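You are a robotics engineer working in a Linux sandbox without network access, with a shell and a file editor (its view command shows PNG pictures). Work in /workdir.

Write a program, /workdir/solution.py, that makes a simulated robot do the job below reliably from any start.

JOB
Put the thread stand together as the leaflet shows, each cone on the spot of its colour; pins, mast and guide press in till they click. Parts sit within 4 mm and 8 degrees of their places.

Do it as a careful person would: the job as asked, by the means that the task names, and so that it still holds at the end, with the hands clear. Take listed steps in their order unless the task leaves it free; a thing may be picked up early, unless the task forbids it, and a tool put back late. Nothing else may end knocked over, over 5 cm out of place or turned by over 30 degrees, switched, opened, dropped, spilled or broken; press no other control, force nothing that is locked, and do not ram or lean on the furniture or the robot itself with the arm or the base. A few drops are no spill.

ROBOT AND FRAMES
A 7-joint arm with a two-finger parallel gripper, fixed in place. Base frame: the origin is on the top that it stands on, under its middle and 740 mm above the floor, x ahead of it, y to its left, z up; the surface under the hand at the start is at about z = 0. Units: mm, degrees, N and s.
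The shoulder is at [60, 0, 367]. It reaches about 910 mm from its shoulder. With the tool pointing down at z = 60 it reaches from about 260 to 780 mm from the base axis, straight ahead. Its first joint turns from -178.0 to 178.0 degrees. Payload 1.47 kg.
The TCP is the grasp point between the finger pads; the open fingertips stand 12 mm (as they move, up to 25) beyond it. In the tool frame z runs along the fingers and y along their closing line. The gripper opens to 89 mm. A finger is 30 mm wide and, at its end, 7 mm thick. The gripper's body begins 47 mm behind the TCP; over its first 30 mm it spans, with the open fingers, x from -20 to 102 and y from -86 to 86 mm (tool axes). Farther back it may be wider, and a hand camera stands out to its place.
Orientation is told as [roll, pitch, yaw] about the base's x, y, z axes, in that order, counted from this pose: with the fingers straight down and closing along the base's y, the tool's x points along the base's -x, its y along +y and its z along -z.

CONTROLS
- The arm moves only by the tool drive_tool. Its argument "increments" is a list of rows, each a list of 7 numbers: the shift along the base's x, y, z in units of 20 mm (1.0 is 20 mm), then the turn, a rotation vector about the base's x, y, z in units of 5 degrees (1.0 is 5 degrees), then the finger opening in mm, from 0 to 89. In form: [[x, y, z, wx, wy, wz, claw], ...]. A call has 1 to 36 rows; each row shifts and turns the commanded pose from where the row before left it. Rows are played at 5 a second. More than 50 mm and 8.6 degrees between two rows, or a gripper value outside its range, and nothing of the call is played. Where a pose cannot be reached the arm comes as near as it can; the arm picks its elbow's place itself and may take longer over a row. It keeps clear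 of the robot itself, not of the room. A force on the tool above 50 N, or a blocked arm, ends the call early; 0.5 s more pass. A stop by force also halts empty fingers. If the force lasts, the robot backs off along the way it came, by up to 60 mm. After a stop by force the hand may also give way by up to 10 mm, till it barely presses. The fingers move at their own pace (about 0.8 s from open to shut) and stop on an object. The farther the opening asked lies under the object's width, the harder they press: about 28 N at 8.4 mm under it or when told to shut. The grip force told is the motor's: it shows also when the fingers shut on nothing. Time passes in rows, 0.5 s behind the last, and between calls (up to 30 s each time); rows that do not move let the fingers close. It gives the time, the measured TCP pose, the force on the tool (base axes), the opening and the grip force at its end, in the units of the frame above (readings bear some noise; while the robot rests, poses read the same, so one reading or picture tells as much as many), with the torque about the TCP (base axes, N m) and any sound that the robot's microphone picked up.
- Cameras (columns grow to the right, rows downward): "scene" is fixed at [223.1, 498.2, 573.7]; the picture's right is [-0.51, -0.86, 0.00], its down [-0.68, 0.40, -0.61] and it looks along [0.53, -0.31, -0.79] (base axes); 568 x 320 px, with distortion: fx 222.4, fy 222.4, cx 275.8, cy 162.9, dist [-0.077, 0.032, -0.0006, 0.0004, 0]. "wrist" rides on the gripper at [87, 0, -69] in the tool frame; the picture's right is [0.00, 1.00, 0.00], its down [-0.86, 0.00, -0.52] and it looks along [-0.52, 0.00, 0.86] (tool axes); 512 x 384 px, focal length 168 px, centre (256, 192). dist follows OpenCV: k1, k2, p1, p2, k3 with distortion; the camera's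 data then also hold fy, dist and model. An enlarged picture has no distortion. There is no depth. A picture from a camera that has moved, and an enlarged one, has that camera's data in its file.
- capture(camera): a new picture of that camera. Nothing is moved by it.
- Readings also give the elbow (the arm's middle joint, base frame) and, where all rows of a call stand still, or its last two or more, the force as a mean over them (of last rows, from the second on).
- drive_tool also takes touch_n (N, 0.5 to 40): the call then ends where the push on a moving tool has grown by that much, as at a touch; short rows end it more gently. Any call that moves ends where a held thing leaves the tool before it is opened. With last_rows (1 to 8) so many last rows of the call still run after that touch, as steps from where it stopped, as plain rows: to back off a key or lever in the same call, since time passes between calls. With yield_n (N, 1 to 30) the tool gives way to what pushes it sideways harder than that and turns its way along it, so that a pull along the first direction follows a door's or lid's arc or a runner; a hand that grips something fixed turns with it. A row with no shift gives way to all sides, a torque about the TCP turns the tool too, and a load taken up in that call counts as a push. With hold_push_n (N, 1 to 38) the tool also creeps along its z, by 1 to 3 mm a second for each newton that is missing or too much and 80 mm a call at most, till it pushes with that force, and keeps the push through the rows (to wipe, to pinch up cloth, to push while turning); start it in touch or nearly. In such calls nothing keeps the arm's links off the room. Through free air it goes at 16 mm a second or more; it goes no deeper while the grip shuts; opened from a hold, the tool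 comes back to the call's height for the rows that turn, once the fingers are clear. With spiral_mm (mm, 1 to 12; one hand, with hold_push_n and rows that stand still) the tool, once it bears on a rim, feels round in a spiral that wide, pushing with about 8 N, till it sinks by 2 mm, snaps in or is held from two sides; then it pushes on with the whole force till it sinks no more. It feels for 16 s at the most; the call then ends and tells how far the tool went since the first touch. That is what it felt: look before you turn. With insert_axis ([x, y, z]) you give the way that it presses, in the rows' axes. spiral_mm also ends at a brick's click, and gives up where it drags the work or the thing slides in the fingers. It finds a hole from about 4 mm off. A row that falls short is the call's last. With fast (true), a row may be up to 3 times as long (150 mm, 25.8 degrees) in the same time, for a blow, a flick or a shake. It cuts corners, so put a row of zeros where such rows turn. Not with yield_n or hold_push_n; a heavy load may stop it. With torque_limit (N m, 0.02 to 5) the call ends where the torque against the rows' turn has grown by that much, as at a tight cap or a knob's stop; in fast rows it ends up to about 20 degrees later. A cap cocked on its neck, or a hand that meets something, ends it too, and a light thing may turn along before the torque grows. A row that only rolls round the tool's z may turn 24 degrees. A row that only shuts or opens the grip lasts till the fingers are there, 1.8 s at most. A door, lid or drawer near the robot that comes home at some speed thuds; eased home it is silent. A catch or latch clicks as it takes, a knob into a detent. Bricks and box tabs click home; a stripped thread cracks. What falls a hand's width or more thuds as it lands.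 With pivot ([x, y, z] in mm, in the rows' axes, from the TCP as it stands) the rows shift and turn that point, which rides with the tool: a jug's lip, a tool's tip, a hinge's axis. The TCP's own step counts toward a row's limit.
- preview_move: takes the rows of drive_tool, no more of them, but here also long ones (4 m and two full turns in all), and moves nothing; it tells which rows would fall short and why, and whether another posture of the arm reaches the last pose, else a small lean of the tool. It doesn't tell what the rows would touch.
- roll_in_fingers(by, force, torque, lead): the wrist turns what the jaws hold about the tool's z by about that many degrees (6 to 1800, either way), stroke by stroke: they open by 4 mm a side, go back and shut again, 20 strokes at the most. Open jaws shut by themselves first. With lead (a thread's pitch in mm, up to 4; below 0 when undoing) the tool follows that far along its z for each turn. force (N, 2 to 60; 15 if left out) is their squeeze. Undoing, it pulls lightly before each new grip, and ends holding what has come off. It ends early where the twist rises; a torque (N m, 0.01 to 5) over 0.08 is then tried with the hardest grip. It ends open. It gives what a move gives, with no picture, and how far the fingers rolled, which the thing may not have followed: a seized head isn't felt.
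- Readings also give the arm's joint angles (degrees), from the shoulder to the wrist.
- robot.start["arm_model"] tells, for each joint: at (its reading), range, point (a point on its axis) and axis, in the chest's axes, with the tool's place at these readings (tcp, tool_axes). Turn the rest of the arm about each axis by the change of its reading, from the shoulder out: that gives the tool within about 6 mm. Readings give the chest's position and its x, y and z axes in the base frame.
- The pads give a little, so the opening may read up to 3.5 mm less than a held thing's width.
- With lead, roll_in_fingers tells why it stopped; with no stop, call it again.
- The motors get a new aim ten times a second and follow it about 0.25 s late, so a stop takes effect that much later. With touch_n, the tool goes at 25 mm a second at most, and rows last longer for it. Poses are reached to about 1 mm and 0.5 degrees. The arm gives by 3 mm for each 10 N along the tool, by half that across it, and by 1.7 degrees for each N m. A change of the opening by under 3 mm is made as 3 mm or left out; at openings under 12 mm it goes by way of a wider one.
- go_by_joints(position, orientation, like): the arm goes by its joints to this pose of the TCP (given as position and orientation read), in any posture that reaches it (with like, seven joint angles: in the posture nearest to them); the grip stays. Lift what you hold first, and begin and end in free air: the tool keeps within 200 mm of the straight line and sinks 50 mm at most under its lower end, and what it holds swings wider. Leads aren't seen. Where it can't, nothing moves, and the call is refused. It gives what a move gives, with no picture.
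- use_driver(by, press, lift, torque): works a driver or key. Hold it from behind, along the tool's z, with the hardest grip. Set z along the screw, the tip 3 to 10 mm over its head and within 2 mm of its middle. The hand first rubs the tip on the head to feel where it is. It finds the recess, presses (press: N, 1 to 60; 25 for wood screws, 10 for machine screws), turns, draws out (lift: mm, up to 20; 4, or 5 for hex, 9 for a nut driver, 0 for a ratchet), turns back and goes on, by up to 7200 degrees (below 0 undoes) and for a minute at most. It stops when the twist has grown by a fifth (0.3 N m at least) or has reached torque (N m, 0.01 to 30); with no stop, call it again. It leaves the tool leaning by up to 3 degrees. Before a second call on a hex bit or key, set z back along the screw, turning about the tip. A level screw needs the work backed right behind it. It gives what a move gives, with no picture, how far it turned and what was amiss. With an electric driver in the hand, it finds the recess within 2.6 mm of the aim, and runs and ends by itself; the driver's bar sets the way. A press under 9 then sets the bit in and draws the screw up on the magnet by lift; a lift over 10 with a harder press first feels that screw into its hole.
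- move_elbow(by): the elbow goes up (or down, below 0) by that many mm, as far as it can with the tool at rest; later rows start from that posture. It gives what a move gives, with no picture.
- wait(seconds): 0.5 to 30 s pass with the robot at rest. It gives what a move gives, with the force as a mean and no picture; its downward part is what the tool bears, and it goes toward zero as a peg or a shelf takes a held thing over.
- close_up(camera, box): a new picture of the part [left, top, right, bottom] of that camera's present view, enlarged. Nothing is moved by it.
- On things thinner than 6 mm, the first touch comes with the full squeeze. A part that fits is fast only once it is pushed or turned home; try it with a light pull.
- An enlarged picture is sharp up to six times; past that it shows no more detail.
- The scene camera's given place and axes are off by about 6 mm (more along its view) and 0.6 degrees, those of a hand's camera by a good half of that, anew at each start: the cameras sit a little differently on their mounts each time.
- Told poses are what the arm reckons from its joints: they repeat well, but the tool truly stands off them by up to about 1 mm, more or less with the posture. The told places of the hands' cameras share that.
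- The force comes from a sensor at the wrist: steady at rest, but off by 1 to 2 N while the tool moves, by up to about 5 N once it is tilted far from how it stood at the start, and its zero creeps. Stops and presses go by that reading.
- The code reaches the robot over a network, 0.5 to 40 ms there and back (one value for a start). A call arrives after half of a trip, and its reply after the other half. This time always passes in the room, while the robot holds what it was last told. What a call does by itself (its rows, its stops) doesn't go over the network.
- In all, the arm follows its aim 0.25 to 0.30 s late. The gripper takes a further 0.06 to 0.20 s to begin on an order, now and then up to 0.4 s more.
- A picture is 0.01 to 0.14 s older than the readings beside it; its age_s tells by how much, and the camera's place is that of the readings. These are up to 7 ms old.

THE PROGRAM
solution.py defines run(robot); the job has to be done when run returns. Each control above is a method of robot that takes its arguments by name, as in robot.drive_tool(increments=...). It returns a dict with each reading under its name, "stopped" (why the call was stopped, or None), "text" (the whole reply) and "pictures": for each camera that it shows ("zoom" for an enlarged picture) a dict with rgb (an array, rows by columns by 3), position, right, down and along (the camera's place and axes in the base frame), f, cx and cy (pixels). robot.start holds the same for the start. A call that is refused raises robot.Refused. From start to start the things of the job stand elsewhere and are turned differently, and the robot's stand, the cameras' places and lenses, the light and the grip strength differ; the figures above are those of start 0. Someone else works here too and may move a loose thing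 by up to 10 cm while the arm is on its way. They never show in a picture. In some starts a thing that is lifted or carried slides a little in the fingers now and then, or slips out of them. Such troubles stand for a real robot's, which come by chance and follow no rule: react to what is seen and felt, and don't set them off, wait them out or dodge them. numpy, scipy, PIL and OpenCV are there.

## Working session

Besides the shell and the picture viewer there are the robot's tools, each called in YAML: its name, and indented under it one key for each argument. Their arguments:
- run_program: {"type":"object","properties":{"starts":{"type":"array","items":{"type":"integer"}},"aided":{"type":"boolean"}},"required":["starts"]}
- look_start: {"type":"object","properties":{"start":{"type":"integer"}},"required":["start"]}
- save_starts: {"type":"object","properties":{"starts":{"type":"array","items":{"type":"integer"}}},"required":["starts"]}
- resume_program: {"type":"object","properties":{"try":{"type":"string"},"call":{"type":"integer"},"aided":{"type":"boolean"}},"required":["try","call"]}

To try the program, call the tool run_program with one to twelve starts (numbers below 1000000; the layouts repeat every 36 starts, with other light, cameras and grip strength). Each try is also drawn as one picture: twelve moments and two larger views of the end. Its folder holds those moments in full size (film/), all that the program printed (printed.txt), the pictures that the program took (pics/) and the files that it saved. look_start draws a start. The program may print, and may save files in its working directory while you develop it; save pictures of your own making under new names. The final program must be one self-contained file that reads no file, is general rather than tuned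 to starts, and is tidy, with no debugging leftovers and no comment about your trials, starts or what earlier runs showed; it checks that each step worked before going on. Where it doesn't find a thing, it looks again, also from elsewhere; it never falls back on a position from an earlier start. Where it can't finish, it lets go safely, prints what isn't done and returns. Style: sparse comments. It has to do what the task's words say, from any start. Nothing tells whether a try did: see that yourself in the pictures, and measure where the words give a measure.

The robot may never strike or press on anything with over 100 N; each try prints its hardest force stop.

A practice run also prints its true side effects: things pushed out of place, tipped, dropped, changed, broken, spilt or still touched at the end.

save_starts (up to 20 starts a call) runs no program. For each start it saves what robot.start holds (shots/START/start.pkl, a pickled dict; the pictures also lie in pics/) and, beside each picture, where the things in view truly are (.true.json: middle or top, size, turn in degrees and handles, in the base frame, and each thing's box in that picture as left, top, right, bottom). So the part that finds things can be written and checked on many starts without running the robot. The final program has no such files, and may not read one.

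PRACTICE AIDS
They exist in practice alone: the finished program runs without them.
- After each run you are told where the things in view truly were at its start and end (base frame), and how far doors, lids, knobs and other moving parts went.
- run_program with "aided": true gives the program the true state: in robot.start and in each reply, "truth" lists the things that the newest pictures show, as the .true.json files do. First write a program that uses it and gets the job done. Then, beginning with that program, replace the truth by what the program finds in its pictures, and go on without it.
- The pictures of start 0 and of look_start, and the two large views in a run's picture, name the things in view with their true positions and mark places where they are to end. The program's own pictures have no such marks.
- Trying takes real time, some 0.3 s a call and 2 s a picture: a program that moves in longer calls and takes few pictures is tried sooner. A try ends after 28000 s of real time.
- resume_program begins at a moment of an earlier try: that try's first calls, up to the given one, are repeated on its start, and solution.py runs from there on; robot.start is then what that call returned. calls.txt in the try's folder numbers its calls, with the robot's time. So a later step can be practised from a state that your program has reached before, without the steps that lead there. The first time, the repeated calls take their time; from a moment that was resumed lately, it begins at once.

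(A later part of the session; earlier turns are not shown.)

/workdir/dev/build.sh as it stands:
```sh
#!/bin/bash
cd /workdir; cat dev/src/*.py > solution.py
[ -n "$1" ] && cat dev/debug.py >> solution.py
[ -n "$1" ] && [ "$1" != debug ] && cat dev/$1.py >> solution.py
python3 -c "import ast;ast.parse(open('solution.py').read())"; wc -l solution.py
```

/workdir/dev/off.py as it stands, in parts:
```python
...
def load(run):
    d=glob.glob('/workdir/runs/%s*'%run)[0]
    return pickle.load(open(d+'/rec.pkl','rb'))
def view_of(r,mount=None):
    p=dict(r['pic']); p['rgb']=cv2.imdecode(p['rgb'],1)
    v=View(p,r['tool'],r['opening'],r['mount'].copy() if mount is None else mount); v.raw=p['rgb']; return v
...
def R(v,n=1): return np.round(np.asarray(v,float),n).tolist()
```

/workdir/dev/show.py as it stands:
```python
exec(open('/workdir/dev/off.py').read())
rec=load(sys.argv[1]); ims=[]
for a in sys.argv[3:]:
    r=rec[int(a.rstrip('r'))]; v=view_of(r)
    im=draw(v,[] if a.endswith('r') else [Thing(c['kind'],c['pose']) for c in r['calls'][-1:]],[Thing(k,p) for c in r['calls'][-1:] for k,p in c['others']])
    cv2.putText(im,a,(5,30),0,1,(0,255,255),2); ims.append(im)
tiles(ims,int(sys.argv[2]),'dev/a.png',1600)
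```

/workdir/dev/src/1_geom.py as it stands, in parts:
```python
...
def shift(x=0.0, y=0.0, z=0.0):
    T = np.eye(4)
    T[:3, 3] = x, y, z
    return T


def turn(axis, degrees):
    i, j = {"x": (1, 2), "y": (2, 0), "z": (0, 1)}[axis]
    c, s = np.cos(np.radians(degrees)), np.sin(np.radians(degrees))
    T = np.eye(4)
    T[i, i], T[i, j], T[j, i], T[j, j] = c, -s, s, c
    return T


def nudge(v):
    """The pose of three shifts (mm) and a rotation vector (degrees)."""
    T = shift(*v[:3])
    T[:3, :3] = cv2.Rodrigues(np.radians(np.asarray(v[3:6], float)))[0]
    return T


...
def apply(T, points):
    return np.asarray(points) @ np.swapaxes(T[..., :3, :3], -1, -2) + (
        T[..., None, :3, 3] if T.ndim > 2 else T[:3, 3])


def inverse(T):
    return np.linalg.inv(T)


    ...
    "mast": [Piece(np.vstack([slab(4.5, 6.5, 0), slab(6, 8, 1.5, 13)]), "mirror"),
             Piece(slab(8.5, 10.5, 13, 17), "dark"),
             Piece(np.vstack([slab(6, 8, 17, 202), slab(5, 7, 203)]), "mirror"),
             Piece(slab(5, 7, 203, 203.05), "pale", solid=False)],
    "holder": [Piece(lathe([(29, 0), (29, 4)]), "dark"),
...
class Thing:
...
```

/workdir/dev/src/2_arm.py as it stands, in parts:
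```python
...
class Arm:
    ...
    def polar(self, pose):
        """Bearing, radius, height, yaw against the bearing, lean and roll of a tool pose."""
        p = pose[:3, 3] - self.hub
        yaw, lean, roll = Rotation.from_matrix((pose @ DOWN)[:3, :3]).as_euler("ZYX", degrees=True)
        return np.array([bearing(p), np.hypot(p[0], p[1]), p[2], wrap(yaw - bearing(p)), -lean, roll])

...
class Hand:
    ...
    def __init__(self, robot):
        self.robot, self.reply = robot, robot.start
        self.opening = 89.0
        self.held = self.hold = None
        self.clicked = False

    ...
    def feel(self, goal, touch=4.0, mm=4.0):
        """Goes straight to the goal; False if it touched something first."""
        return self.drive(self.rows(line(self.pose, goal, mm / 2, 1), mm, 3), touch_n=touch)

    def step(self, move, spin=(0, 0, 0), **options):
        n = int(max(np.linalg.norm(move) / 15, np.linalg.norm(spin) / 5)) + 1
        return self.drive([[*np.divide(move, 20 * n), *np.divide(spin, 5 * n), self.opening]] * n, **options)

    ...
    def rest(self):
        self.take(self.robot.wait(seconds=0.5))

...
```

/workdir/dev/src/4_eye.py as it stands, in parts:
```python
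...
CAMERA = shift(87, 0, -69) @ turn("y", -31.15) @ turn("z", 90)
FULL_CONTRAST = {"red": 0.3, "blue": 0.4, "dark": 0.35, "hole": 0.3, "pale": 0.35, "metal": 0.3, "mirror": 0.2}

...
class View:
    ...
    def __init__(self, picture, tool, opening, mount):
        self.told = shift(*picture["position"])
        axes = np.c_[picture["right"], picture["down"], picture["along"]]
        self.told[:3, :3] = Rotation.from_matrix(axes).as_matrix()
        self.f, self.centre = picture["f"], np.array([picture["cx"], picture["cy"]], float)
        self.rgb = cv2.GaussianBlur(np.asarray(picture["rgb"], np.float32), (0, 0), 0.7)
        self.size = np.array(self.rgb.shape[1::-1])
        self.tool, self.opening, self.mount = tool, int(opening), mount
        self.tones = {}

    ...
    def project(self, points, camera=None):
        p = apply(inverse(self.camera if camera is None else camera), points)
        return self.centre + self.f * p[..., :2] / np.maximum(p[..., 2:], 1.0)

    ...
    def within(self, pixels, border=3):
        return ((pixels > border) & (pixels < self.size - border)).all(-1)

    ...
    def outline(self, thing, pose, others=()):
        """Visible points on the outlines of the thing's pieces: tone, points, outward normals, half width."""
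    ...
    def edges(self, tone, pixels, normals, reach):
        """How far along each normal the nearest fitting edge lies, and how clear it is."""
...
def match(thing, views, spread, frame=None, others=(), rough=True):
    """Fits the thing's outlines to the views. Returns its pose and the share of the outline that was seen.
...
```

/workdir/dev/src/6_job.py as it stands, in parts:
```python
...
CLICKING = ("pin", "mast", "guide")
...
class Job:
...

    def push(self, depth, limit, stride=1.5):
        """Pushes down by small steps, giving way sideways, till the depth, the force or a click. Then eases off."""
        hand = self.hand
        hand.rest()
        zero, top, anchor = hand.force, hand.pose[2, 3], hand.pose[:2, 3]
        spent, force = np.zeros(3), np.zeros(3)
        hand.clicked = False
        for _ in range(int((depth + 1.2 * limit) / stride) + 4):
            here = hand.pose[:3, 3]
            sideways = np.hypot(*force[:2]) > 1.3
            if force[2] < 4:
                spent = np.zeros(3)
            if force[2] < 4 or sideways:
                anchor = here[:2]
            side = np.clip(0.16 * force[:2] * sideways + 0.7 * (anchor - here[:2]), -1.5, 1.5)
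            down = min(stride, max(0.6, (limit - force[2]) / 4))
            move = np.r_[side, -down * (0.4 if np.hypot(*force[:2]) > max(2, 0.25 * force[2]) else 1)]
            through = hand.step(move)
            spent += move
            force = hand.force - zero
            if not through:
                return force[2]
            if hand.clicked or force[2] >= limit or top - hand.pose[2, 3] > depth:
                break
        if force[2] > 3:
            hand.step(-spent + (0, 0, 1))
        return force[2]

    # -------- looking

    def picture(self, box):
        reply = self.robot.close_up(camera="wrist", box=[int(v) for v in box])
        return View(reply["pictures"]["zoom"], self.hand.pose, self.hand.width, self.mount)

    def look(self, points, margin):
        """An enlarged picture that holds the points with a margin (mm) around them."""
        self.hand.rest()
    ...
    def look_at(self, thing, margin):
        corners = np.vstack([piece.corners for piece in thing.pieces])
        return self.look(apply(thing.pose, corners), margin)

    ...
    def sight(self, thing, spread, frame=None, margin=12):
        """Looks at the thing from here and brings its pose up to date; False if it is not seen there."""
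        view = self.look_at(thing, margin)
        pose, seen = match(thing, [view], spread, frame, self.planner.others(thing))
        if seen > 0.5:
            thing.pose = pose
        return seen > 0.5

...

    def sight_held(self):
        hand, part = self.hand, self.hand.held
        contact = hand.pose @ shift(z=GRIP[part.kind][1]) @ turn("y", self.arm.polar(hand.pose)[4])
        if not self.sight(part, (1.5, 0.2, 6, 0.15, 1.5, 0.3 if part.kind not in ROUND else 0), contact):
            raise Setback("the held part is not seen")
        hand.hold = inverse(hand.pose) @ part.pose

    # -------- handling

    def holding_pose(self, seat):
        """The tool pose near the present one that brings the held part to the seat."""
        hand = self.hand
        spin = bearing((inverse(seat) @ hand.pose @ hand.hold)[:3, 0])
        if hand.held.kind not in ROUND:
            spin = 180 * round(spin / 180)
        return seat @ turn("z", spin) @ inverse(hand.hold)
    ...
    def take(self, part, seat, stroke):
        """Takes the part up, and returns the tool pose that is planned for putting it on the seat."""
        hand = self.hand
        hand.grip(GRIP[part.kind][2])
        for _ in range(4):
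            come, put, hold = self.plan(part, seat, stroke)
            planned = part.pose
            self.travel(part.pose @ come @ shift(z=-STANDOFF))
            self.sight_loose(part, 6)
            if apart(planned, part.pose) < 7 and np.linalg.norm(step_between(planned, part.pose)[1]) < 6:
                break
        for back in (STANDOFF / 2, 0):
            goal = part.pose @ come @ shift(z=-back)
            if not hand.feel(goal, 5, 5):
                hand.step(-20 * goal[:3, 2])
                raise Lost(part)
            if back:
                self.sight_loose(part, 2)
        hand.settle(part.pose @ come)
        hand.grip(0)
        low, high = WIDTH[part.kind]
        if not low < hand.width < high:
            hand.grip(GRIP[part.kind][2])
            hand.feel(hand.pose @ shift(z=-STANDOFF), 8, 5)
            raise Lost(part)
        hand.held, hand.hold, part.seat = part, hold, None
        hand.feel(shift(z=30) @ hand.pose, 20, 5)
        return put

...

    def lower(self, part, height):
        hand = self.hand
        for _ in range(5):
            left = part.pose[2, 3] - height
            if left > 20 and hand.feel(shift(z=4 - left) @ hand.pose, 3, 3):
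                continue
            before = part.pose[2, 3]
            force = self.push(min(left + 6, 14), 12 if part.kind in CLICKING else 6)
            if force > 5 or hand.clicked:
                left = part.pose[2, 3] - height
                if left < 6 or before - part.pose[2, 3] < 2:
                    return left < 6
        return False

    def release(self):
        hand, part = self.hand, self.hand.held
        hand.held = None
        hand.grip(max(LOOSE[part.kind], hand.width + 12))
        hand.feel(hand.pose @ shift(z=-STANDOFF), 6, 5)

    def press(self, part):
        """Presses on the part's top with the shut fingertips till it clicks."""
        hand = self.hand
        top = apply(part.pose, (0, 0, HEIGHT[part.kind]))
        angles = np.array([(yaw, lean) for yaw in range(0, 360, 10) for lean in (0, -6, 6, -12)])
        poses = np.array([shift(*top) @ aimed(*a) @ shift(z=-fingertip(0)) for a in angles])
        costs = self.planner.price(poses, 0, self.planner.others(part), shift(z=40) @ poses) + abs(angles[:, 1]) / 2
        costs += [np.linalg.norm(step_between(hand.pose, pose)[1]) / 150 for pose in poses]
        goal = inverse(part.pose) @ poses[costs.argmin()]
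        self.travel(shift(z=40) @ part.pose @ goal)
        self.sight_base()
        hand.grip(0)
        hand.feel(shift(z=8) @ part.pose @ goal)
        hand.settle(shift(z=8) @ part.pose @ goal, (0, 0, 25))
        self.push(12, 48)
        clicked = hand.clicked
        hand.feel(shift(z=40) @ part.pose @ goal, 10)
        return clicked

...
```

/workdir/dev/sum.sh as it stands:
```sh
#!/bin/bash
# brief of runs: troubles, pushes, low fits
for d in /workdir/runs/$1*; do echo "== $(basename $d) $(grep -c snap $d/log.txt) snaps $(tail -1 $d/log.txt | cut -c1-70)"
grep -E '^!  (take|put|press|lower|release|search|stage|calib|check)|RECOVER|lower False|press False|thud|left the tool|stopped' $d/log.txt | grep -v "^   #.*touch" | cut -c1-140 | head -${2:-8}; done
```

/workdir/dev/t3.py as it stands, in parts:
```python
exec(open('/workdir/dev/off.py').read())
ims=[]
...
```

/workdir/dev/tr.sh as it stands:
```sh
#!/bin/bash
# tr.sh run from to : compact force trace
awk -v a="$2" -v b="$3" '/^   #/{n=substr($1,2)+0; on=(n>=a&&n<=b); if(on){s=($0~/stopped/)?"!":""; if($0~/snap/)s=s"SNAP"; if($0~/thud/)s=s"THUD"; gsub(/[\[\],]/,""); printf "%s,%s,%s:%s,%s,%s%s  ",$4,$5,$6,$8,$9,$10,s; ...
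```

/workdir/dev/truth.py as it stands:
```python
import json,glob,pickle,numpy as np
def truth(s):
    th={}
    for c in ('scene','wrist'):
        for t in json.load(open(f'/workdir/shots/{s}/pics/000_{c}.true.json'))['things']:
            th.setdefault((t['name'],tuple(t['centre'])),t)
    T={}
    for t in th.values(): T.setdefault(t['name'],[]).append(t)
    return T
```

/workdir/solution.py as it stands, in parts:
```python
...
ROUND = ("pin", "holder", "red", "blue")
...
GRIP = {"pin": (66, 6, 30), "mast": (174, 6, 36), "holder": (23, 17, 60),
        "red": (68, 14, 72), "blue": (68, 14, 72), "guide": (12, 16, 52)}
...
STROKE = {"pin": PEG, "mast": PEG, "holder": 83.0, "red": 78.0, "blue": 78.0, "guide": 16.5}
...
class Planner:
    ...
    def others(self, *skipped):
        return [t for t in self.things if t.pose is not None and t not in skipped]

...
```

```bash
cd /workdir; sed -i 's/Piece(slab(8.5, 10.5, 13, 17), "dark")/Piece(slab(8.2, 10.2, 13, 19.5), "dark")/; s/slab(6, 8, 17, 202), slab(5, 7, 203)/slab(6, 8, 19.5, 201.9), slab(4.9, 6.9, 203)/; s/Piece(slab(5, 7, 203, 203.05)/Piece(slab(4.9, 6.9, 203, 203.05)/' dev/src/1_geom.py; grep -h 'fit .* holder' runs/010*/log.txt | cut -c1-150 | sed 's/ at \[[^]]*\]//; s/dyaw//' | head -44; python3 dev/show.py 010_start0 2 73 75 76 77
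```

```text
 fit v63 holder seen 0.84 moved [-1.9, 0.3, 0.0] [0.0, 0.0, 0.0] err [-1.9, 0.3, -0.5] tilt 0  
 fit v64 holder seen 0.85 moved [-0.2, 0.1, 0.0] [0.0, 0.0, 0.0] err [-2.1, 0.4, -0.5] tilt 0  
 fit v66 holder seen 0.75 moved [0.1, 0.0, -0.2] [0.0, -0.2, -0.0] err [-1.4, 0.0, 0.4] tilt 0  
 fit v68 holder seen 0.71 moved [-0.1, 0.0, -0.1] [0.0, -0.0, -0.0] err [-2.1, -0.1, 0.1] tilt 1  
 fit v70 holder seen 0.95 moved [-1.0, 1.7, 0.0] [0.0, 0.0, 0.0] err [-1.0, 1.7, -0.5] tilt 0  
 fit v71 holder seen 0.94 moved [-0.2, 0.2, 0.0] [0.0, 0.0, 0.0] err [-1.2, 1.9, -0.5] tilt 0  
 fit v73 holder seen 0.68 moved [-0.2, 0.1, 0.8] [-0.2, -0.2, 0.0] err [-0.7, 1.8, 0.3] tilt 0  
 fit v75 holder seen 0.68 moved [-0.1, 0.1, -0.1] [-0.1, -0.1, 0.0] err [-1.3, 1.8, 0.2] tilt 0  
 fit v76 holder seen 0.66 moved [0.2, -0.2, 0.1] [0.4, 0.5, 0.0] err [-0.8, 1.4, -0.5] tilt 2  
 fit v77 holder seen 0.68 moved [-0.4, 0.3, -0.2] [0.7, 0.8, 0.0] err [-0.4, 1.5, -0.4] tilt 2  
 fit v63 holder seen 0.95 moved [0.7, 0.7, 0.0] [0.0, 0.0, 0.0] err [0.7, 0.7, -0.5] tilt 0  
 fit v64 holder seen 0.71 moved [-0.2, 0.0, 0.0] [0.0, 0.0, 0.0] err [0.5, 0.7, -0.5] tilt 0  
 fit v66 holder seen 0.73 moved [-0.0, -1.1, -1.0] [0.0, 0.0, -0.0] err [0.3, -0.5, -0.3] tilt 0  
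 fit v68 holder seen 0.72 moved [-0.0, -0.1, -0.2] [0.0, 0.0, -0.0] err [0.1, -0.5, 0.1] tilt 0  
 fit v70 holder seen 0.89 moved [0.2, -0.3, 0.0] [0.0, 0.0, 0.0] err [0.2, -0.3, -0.5] tilt 0  
 fit v71 holder seen 0.96 moved [0.2, -0.0, 0.0] [0.0, 0.0, 0.0] err [0.3, -0.3, -0.5] tilt 0  
 fit v73 holder seen 0.78 moved [-2.4, -0.1, -3.0] [-0.0, -0.1, 0.0] err [-1.1, 0.5, -0.2] tilt 0  
 fit v75 holder seen 0.78 moved [-0.1, 0.0, 0.4] [0.0, -0.1, 0.0] err [-0.2, -0.4, -0.6] tilt 0  
 fit v63 holder seen 0.95 moved [-0.4, 1.1, 0.0] [0.0, 0.0, 0.0] err [-0.4, 1.1, -0.5] tilt 0  
 fit v64 holder seen 0.96 moved [-0.3, 0.0, 0.0] [0.0, 0.0, 0.0] err [-0.7, 1.1, -0.5] tilt 0  
 fit v66 holder seen 0.78 moved [-0.1, 1.4, -0.6] [-0.2, -0.0, -0.0] err [1.1, 0.9, 0.5] tilt 0  
 fit v68 holder seen 0.75 moved [-0.0, -0.1, 0.3] [-0.1, -0.0, -0.0] err [0.9, 0.7, -0.1] tilt 0  
 fit v70 holder seen 0.86 moved [0.2, 0.7, 0.0] [0.0, 0.0, 0.0] err [0.2, 0.7, -0.5] tilt 0  
 fit v71 holder seen 0.71 moved [0.3, 0.2, 0.0] [0.0, 0.0, 0.0] err [0.4, 0.9, -0.5] tilt 0  
 fit v73 holder seen 0.80 moved [-1.0, 0.2, -0.5] [0.0, 0.1, -0.0] err [-0.6, 0.3, -0.4] tilt 0  
 fit v75 holder seen 0.85 moved [-0.1, 0.1, -0.3] [0.0, 0.1, -0.0] err [-0.2, 1.0, -0.6] tilt 0  
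 fit v76 holder seen 0.95 moved [-0.6, 0.0, 0.4] [0.4, 2.5, 0.0] err [0.3, 0.9, 0.1] tilt 5  
 fit v63 holder seen 0.93 moved [-0.9, -1.0, 0.0] [0.0, 0.0, 0.0] err [-0.9, -1.0, -0.5] tilt 0  
 fit v64 holder seen 0.72 moved [-0.1, 0.0, 0.0] [0.0, 0.0, 0.0] err [-1.0, -1.0, -0.5] tilt 0  
 fit v66 holder seen 0.70 moved [-0.9, -0.3, 0.4] [-0.0, 0.0, -0.0] err [-1.0, -0.9, -0.4] tilt 0  
 fit v68 holder seen 0.70 moved [0.1, 0.0, 0.0] [0.0, -0.1, -0.0] err [-1.1, -1.2, -0.1] tilt 0  
 fit v69 holder seen 0.69 moved [-0.2, -0.1, 0.3] [-0.0, 0.1, -0.0] err [-1.6, -0.6, -0.1] tilt 0  
 fit v70 holder seen 0.67 moved [-0.0, -0.0, -0.3] [-0.2, 0.5, -0.0] err [-1.2, -0.9, -0.5] tilt 1  
 fit v72 holder seen 0.94 moved [-0.7, -0.6, 0.0] [0.0, 0.0, 0.0] err [-0.7, -0.6, -0.5] tilt 0  
 fit v73 holder seen 0.89 moved [-0.2, -0.3, 0.0] [0.0, 0.0, 0.0] err [-0.9, -0.9, -0.5] tilt 0  
 fit v75 holder seen 0.64 moved [0.1, -0.1, -0.1] [0.0, 0.0, -0.0] err [-0.5, 0.3, -0.7] tilt 0  
 fit v77 holder seen 0.62 moved [-0.0, 0.0, 0.1] [-0.0, -0.0, -0.0] err [-0.8, 0.0, -0.7] tilt 0  
 fit v97 holder seen 0.77 moved [0.2, 1.0, 0.0] [0.0, 0.0, 0.0] err [0.2, 1.0, -0.5] tilt 0  
 fit v98 holder seen 0.77 moved [-0.6, -0.0, 0.0] [0.0, 0.0, 0.0] err [-0.4, 1.0, -0.5] tilt 0  
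 fit v100 holder seen 0.81 moved [0.4, 0.7, -0.1] [0.0, -0.0, -0.0] err [-0.6, -0.8, -0.4] tilt 0  
 fit v102 holder seen 0.80 moved [-0.0, -0.0, 0.2] [-0.1, 0.0, -0.0] err [-0.5, -0.6, -0.0] tilt 0  
 fit v104 holder seen 0.92 moved [-0.3, 0.5, 0.0] [0.0, 0.0, 0.0] err [-0.3, 0.5, -0.5] tilt 0  
 fit v105 holder seen 0.90 moved [0.1, 0.0, 0.0] [0.0, 0.0, 0.0] err [-0.1, 0.5, -0.5] tilt 0  
 fit v107 holder seen 0.75 moved [0.0, -0.0, -0.2] [-0.0, 0.1, 0.0] err [-1.4, -0.2, -0.2] tilt 0  
```

View /workdir/dev/a.png

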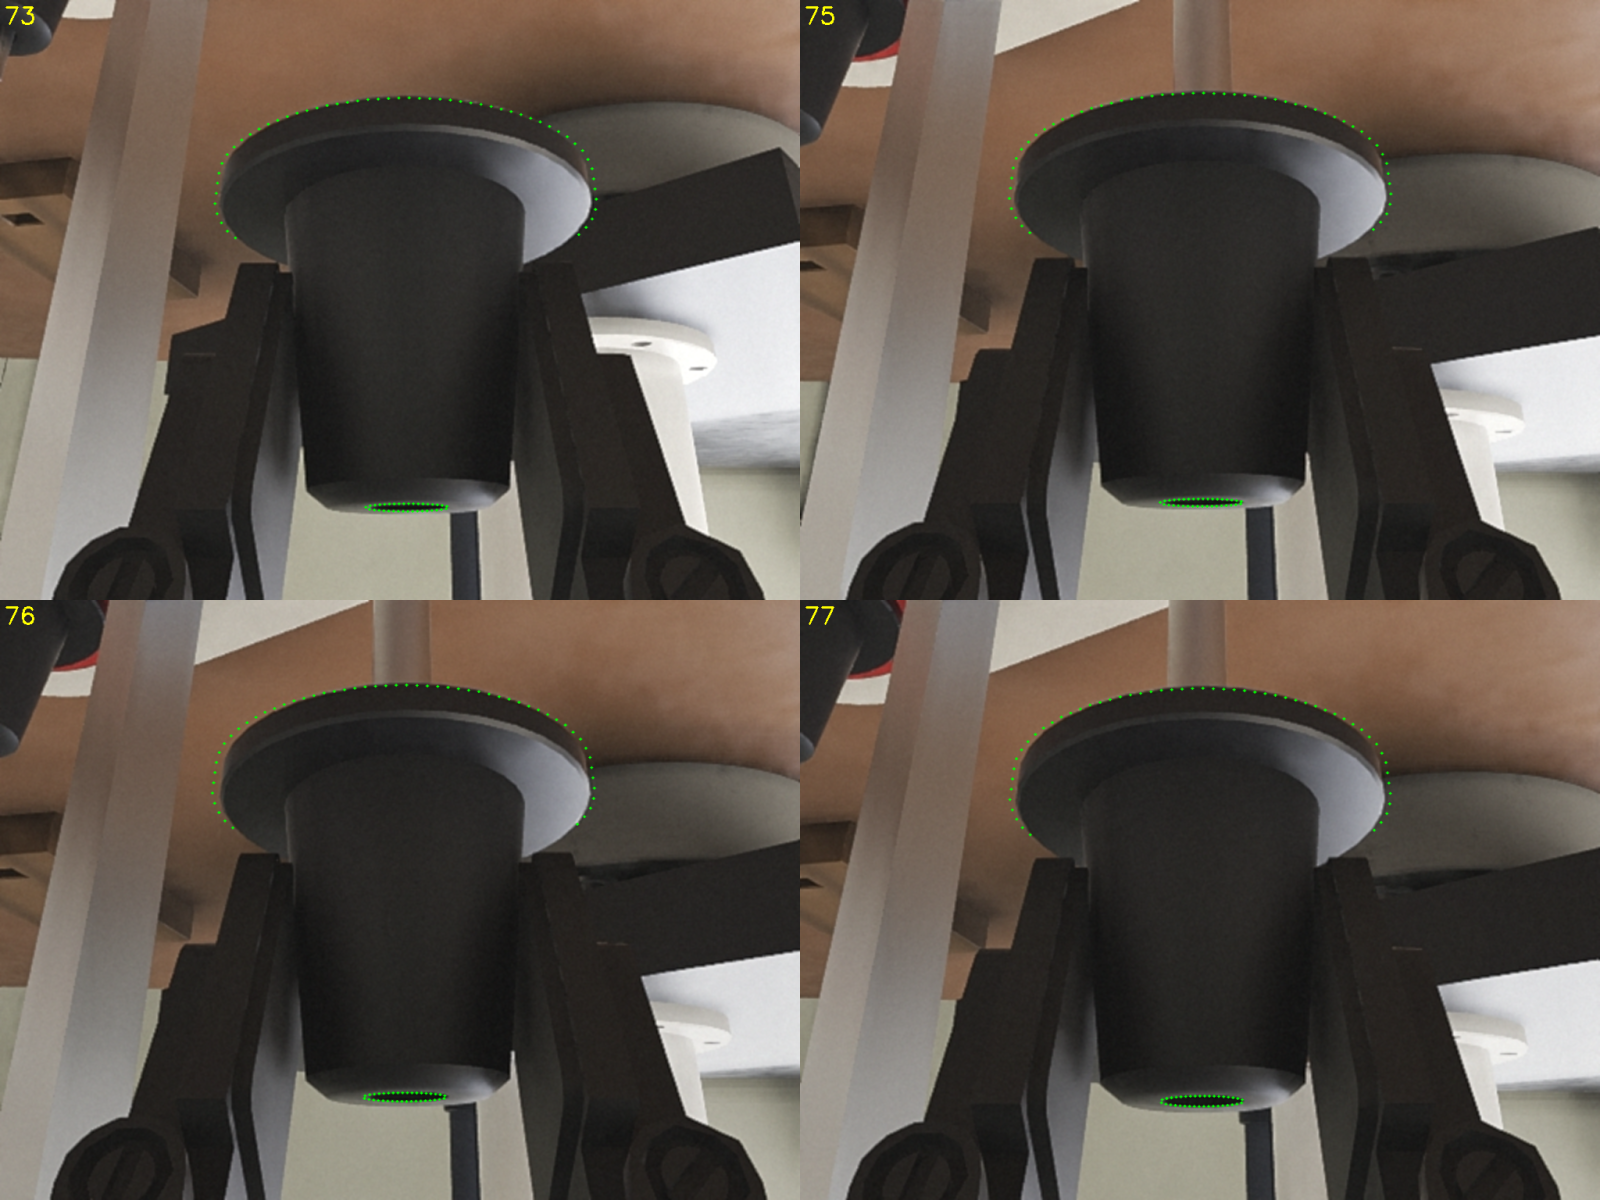

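```bash
cd /workdir; cat > dev/t4.py <<'E'
exec(open('/workdir/dev/off.py').read())
from scipy.optimize import least_squares
for run in sys.argv[1:]:
    rec=load(run); obs=[]; B=None; M0=rec[-1]['mount']
    for i,r in enumerate(rec):
        c=[c for c in r['calls'] if c['kind']=='base']
        if not c and not 36<=i<39: continue
        v=view_of(r,M0); oth=[Thing(k,p) for k,p in c[0]['others']] if c else []
        if B is None: B=dict(rec[40]['things'])['base']
        b=Thing('base',B); T,_=match(b,[v],(2,2,0,0,0,1),None,oth)
        P=[];N=[];Q=[]
        for tn,pts,nr,_ in v.outline(b,T,oth):
            at=v.project(apply(T,pts)); m,cl=v.edges(tn,at,nr,3); ok=cl>.6
            P.append(pts[ok]);N.append(nr[ok]);Q.append((at+m[:,None]*nr)[ok])
        obs.append((v,np.vstack(P),np.vstack(N),np.vstack(Q)))
    def res(y,ff):
        M=M0@nudge(y[:6]); out=[]
        for k,(v,P,N,Q) in enumerate(obs):
            T=B@nudge([*y[6:9],0,0,y[9]]); d=y[12+6*k:18+6*k]
            p=apply(inverse(v.tool@nudge(d)@inverse(v.tool)@v.told@M)@T,P); u=p[:,:2]/p[:,2:]
            at=v.centre+v.f*(1+y[10]/100)*u*(1+y[11]/100*(u**2).sum(1,keepdims=True))
            out.append(((at-Q)*N).sum(1)/1.0)
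        return np.r_[np.concatenate(out),(y[12:].reshape(-1,6)/[.4,.4,.4,.07,.07,.07]).ravel(),y[8]/.3,y[10:12]*ff]
    for ff in (1000,.2):
        s=least_squares(res,np.zeros(12+6*len(obs)),args=(ff,),max_nfev=6)
        D=s.x[12:].reshape(-1,6)
        print(run,len(obs),'dM',R(s.x[:6],2),'B',R(s.x[6:10],2),'f,k',R(s.x[10:12],2),'rms',np.median(abs(s.fun)).round(2),'pose sd',R(D.std(0),2))
E
export OMP_NUM_THREADS=1 OPENBLAS_NUM_THREADS=1; python3 dev/t4.py 010_start0 010_start5 & python3 dev/t4.py 010_start1 010_start2; wait
```

```text
010_start1 31 dM [0.21, 0.18, -0.37, 0.02, -0.07, 0.07] B [-0.05, 0.12, 0.2, -0.11] f,k [0.0, -0.0] rms 0.13 pose sd [0.11, 0.14, 0.22, 0.02, 0.02, 0.02]
010_start1 31 dM [0.15, 0.15, -1.99, 0.05, -0.06, 0.04] B [-0.0, 0.07, -0.06, -0.08] f,k [0.81, 0.17] rms 0.13 pose sd [0.15, 0.12, 0.26, 0.02, 0.02, 0.02]
010_start2 31 dM [-0.53, 0.04, 0.2, -0.02, 0.06, -0.1] B [0.55, -0.37, 0.11, -0.22] f,k [0.0, -0.0] rms 0.19 pose sd [0.24, 0.24, 0.18, 0.03, 0.03, 0.11]
010_start2 31 dM [-0.66, -0.14, -0.77, -0.03, 0.1, -0.12] B [0.53, -0.32, -0.11, -0.19] f,k [0.52, 0.03] rms 0.19 pose sd [0.25, 0.23, 0.19, 0.03, 0.03, 0.11]
010_start0 31 dM [0.43, 0.43, -0.38, 0.03, -0.15, -0.01] B [-0.43, -0.15, 0.46, -0.1] f,k [0.0, 0.0] rms 0.15 pose sd [0.17, 0.43, 0.17, 0.04, 0.02, 0.04]
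010_start0 31 dM [0.45, 0.45, -1.82, 0.07, -0.14, -0.01] B [-0.48, -0.26, 0.25, -0.1] f,k [0.69, 0.12] rms 0.14 pose sd [0.16, 0.43, 0.2, 0.04, 0.03, 0.04]
010_start5 29 dM [-0.39, 0.47, -0.34, 0.07, 0.07, 0.15] B [0.06, 0.01, 0.11, -0.13] f,k [0.0, 0.0] rms 0.14 pose sd [0.09, 0.14, 0.2, 0.02, 0.02, 0.02]
010_start5 29 dM [-0.51, 0.46, -1.65, 0.09, 0.11, 0.13] B [0.06, -0.04, -0.09, -0.09] f,k [0.64, 0.18] rms 0.14 pose sd [0.11, 0.13, 0.25, 0.02, 0.02, 0.02]
```

```bash
cd /workdir; python3 - <<'E'
s=open('dev/t4.py').read()
s=s.replace("@T,P); u=","@T,(P-(0,0,21))*(1+y[11]/100)+(0,0,21)); u=").replace("*u*(1+y[11]/100*(u**2).sum(1,keepdims=True))","*u").replace("for ff in (1000,.2)","for ff in (np.array([1000,.2]),.2)").replace("'f,k'","'f,scale'")
open('dev/t5.py','w').write(s)
E
export OMP_NUM_THREADS=1 OPENBLAS_NUM_THREADS=1; python3 dev/t5.py 010_start0 010_start5 | cut -c1-130 & python3 dev/t5.py 010_start1 010_start2 | cut -c1-130; wait; cat shots/0/pics/000_wrist.json | head -c 600; python3 - <<'E'
import sys; sys.path.insert(0,'/workdir/dev')
from truth import *
import collections
for n in ('cone holder','thread stand base','red thread cone','thread guide','spool pin','stand mast'):
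    print(n,collections.Counter(tuple(t['size']) for s in range(36) for t in truth(s).get(n,[])).most_common(4))
E
```

```text
010_start1 31 dM [0.18, 0.26, -0.88, 0.02, -0.07, 0.07] B [-0.03, 0.1, 0.2, -0.11] f,scale [0.0, 0.21] rms 0.13 pose sd [0.12, 0.1
010_start1 31 dM [0.2, -0.0, -1.54, 0.03, -0.07, 0.05] B [-0.01, 0.08, -0.05, -0.09] f,scale [0.72, -0.06] rms 0.13 pose sd [0.15,
010_start2 31 dM [-0.52, 0.07, -0.22, -0.03, 0.06, -0.1] B [0.55, -0.31, 0.09, -0.22] f,scale [0.0, 0.17] rms 0.19 pose sd [0.25, 
010_start2 31 dM [-0.68, -0.19, -0.56, -0.04, 0.1, -0.12] B [0.53, -0.35, -0.11, -0.19] f,scale [0.52, -0.07] rms 0.19 pose sd [0.
010_start0 31 dM [0.44, 0.47, -1.09, 0.03, -0.15, -0.01] B [-0.44, -0.26, 0.43, -0.1] f,scale [0.0, 0.28] rms 0.15 pose sd [0.15, 
010_start0 31 dM [0.45, 0.4, -1.7, 0.06, -0.14, -0.01] B [-0.47, -0.26, 0.24, -0.09] f,scale [0.67, 0.01] rms 0.14 pose sd [0.15, 
010_start5 29 dM [-0.39, 0.52, -0.56, 0.07, 0.07, 0.15] B [0.06, 0.01, 0.1, -0.13] f,scale [0.0, 0.1] rms 0.14 pose sd [0.1, 0.13,
010_start5 29 dM [-0.5, 0.25, -1.05, 0.05, 0.11, 0.13] B [0.06, -0.02, -0.06, -0.1] f,scale [0.49, -0.07] rms 0.15 pose sd [0.1, 0
{"position": [369.6, 76.3, 367.1], "right": [-0.0006, 1.0, -0.0008], "down": [0.8557, 0.0009, 0.5175], "along": [0.5175, -0.0003, -0.8557], "f": 167.6, "cx": 256.0, "cy": 192.0, "age_s": 0.025}cone holder [((58.0, 58.0, 45.0), 71)]
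thread stand base [((232.0, 104.0, 21.0), 36)]
red thread cone [((55.0, 55.0, 100.0), 36)]
thread guide [((148.0, 26.0, 22.0), 36)]
spool pin [((15.0, 15.0, 95.0), 72)]
stand mast [((17.0, 21.0, 203.0), 36)]
```

```bash
cd /workdir; python3 - <<'E'
s=open('dev/t4.py').read()
s=s.replace("*u*(1+y[11]/100*(u**2).sum(1,keepdims=True))","*u*(1+y[11]/100*(v.f/400-1))").replace("for ff in (1000,.2)","for ff in (.2,)").replace("'f,k'","'f,per zoom'")
s=s.replace("if not c and not 36<=i<39: continue","if not c and not i<39: continue")
s=s.replace("b=Thing('base',B);","b=Thing('base',B)\n        if not v.within(v.project(b.middle),10): continue\n        if not c: oth=[Thing(k,p) for k,p in rec[38]['things'] if k not in ('base','wall')]\n        pass;")
s=s.replace("R(D.std(0),2))","R(D.std(0),2),R([min(o[0].f for o in obs),max(o[0].f for o in obs)],0))")
open('dev/t5.py','w').write(s)
E
export OMP_NUM_THREADS=1 OPENBLAS_NUM_THREADS=1; python3 dev/t5.py 010_start0 010_start5 010_start6| cut -c1-200 & python3 dev/t5.py 010_start1 010_start2 009 | cut -c1-200; wait; python3 - <<'E'
exec(open('/workdir/dev/off.py').read())
rec=load('010_start0')
for i in (0,1,2,36,40,41,42,75): p=rec[i]['pic']; print(i,p['f'],p['cx'],p['cy'],round(512*167.6/p['f'],2),R(inverse(rec[i]['tool'])[:3,:3]@p['along'],3))
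E
```

```text
010_start1 34 dM [0.05, -0.02, -1.67, 0.01, -0.02, 0.0] B [-0.0, 0.08, -0.04, -0.03] f,per zoom [0.74, -0.38] rms 0.14 pose sd [0.14, 0.13, 0.17, 0.02, 0.02, 0.02] [306.0, 613.0]
010_start2 37 dM [-0.62, -0.25, -0.4, -0.04, 0.07, -0.08] B [0.48, -0.29, -0.17, -0.21] f,per zoom [0.35, 0.0] rms 0.18 pose sd [0.23, 0.24, 0.17, 0.03, 0.03, 0.11] [258.0, 631.0]
009 32 dM [-0.07, 0.03, -0.58, 0.05, 0.01, 0.02] B [-0.03, 0.03, 0.07, -0.02] f,per zoom [0.36, -0.09] rms 0.13 pose sd [0.13, 0.13, 0.14, 0.02, 0.03, 0.01] [316.0, 613.0]
010_start0 37 dM [0.41, 0.39, -1.51, 0.04, -0.12, -0.02] B [-0.48, -0.14, 0.24, -0.07] f,per zoom [0.63, -0.22] rms 0.15 pose sd [0.16, 0.41, 0.17, 0.04, 0.03, 0.04] [316.0, 631.0]
010_start5 33 dM [-0.49, 0.2, -1.15, 0.04, 0.1, 0.11] B [0.08, -0.09, -0.07, -0.09] f,per zoom [0.46, -0.23] rms 0.14 pose sd [0.1, 0.14, 0.18, 0.02, 0.02, 0.02] [265.0, 631.0]
010_start6 36 dM [0.41, 0.46, -1.85, 0.1, -0.08, 0.04] B [-0.01, 0.03, 0.03, -0.07] f,per zoom [0.74, -0.27] rms 0.16 pose sd [0.11, 0.1, 0.22, 0.02, 0.03, 0.03] [286.0, 650.0]
0 404.8 352.6 463.7 211.98 [-0.518, -0.001, 0.856]
1 404.8 352.6 246.3 211.98 [-0.518, -0.001, 0.856]
2 404.8 -106.3 463.7 211.98 [-0.518, -0.001, 0.856]
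36 325.1 246.3 261.8 263.95 [-0.518, -0.001, 0.856]
40 564.6 256.0 111.2 151.99 [-0.516, -0.001, 0.857]
41 412.6 147.7 263.4 207.98 [-0.517, -0.001, 0.856]
42 390.1 253.7 48.9 219.97 [-0.517, -0.001, 0.856]
75 523.3 252.9 87.4 163.98 [-0.518, -0.001, 0.855]
```

```bash
cd /workdir; python3 - <<'E'
p='dev/src/4_eye.py'; s=open(p).read()
s=s.replace('self.f, self.centre = picture["f"],','self.f, self.centre = LENS * picture["f"],')
s=s.replace('FULL_CONTRAST =','LENS = 1.005\nFULL_CONTRAST =')
open(p,'w').write(s)
p='dev/src/2_arm.py'; s=open(p).read()
s=s.replace("self.held = self.hold = None","self.held = self.hold = self.first_hold = None")
open(p,'w').write(s)
p='dev/src/6_job.py'; s=open(p).read()
a=s.index('    def push('); b=s.index('    # -------- looking')
s=s[:a]+'''    def push(self, depth, limit):
        """Pushes down by small steps and gives way sideways, till the depth, the force or a click. Then eases off."""
        hand = self.hand
        hand.rest()
        zero, top, anchor = hand.force, hand.pose[2, 3], hand.pose[:2, 3]
        force, given, stride = np.zeros(3), np.zeros(2), 0.8
        for _ in range(int(depth + 1.2 * limit) + 12):
            here, across = hand.pose[:2, 3], np.hypot(*force[:2])
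            side, down = 0.7 * (anchor - here), np.clip((limit - force[2]) / 4, 0.6, 1.4)
            if force[2] > 1.2 and across > max(0.7, 0.12 * force[2]):
                stride = 0.5 * stride if given @ force[:2] < 0 else min(1.3 * stride, 0.9)
                side = given = force[:2] / across * np.clip(0.13 * across, stride, 1.5)
                anchor, down = here, 0.4
            if not hand.step([*np.clip(side, -1.5, 1.5), -down]):
                return limit
            force = hand.force - zero
            if hand.clicked or force[2] >= limit or top - hand.pose[2, 3] > depth:
                break
        reached, here = force[2], hand.pose[:2, 3]
        for _ in range(8):
            if force[2] < 2.5:
                break
            hand.step([*(0.1 * force[:2] + 0.7 * (here - hand.pose[:2, 3])), min(4.0, 0.33 * force[2])])
            force = hand.force - zero
        return reached

'''+s[b:]
a=s.index('    def sight_held('); b=s.index('    # -------- handling')
s=s[:a]+'''    def sight_held(self):
        """Measures how the part has slid or swung in the fingers."""
        hand, part = self.hand, self.hand.held
        view = self.look_at(part, 12)
        contact = hand.pose @ shift(z=GRIP[part.kind][1]) @ turn("y", self.arm.polar(hand.pose)[4])
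        taken = Thing(part.kind, hand.pose @ hand.first_hold)
        spread = (0.6, 0.35, 7, 0.25, 1.3, 0 if part.kind in ROUND else 0.4)
        pose, seen = match(taken, [view], spread, contact, self.planner.others(part))
        if seen > 0.4:
            part.pose, hand.hold = pose, inverse(hand.pose) @ pose

'''+s[b:]
s=s.replace("hand.held, hand.hold, part.seat = part, hold, None","hand.held, hand.hold, hand.first_hold, part.seat = part, hold, hold, None")
a=s.index('    def lower('); b=s.index('    def release')
s=s[:a]+'''    def lower(self, part, height):
        """Feels the part into the mouth of its seat and on to the end; False if it sticks on the way."""
        hand, stroke = self.hand, STROKE[part.kind]

        def left():
            return part.pose[2, 3] - height

        hand.clicked = False
        self.push(left() - stroke + 7, 9)
        if stroke - left() < 3.5:
            return False
        for _ in range(5):
            if left() < 15 or hand.feel(shift(z=5 - left()) @ hand.pose, 3, 3):
                break
            self.push(8, 12)
        if not hand.clicked:
            self.push(left() + 5, 22 if part.kind in CLICKING else 8)
        return hand.clicked or left() < (6.5 if part.kind in CLICKING else 3)

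'''+s[b:]
s=s.replace("        self.push(12, 48)","        hand.clicked = False\n        self.push(12, 48)")
s=s.replace("if seen > 0.5:\n            thing.pose = pose\n        return seen > 0.5","if seen > 0.4:\n            thing.pose = pose\n        return seen > 0.4")
open(p,'w').write(s)
E
sed -i 's/|thud|left the tool|stopped/|thud|left the tool|its limit/' dev/sum.sh; dev/build.sh aided
```

```text
1229 solution.py
```

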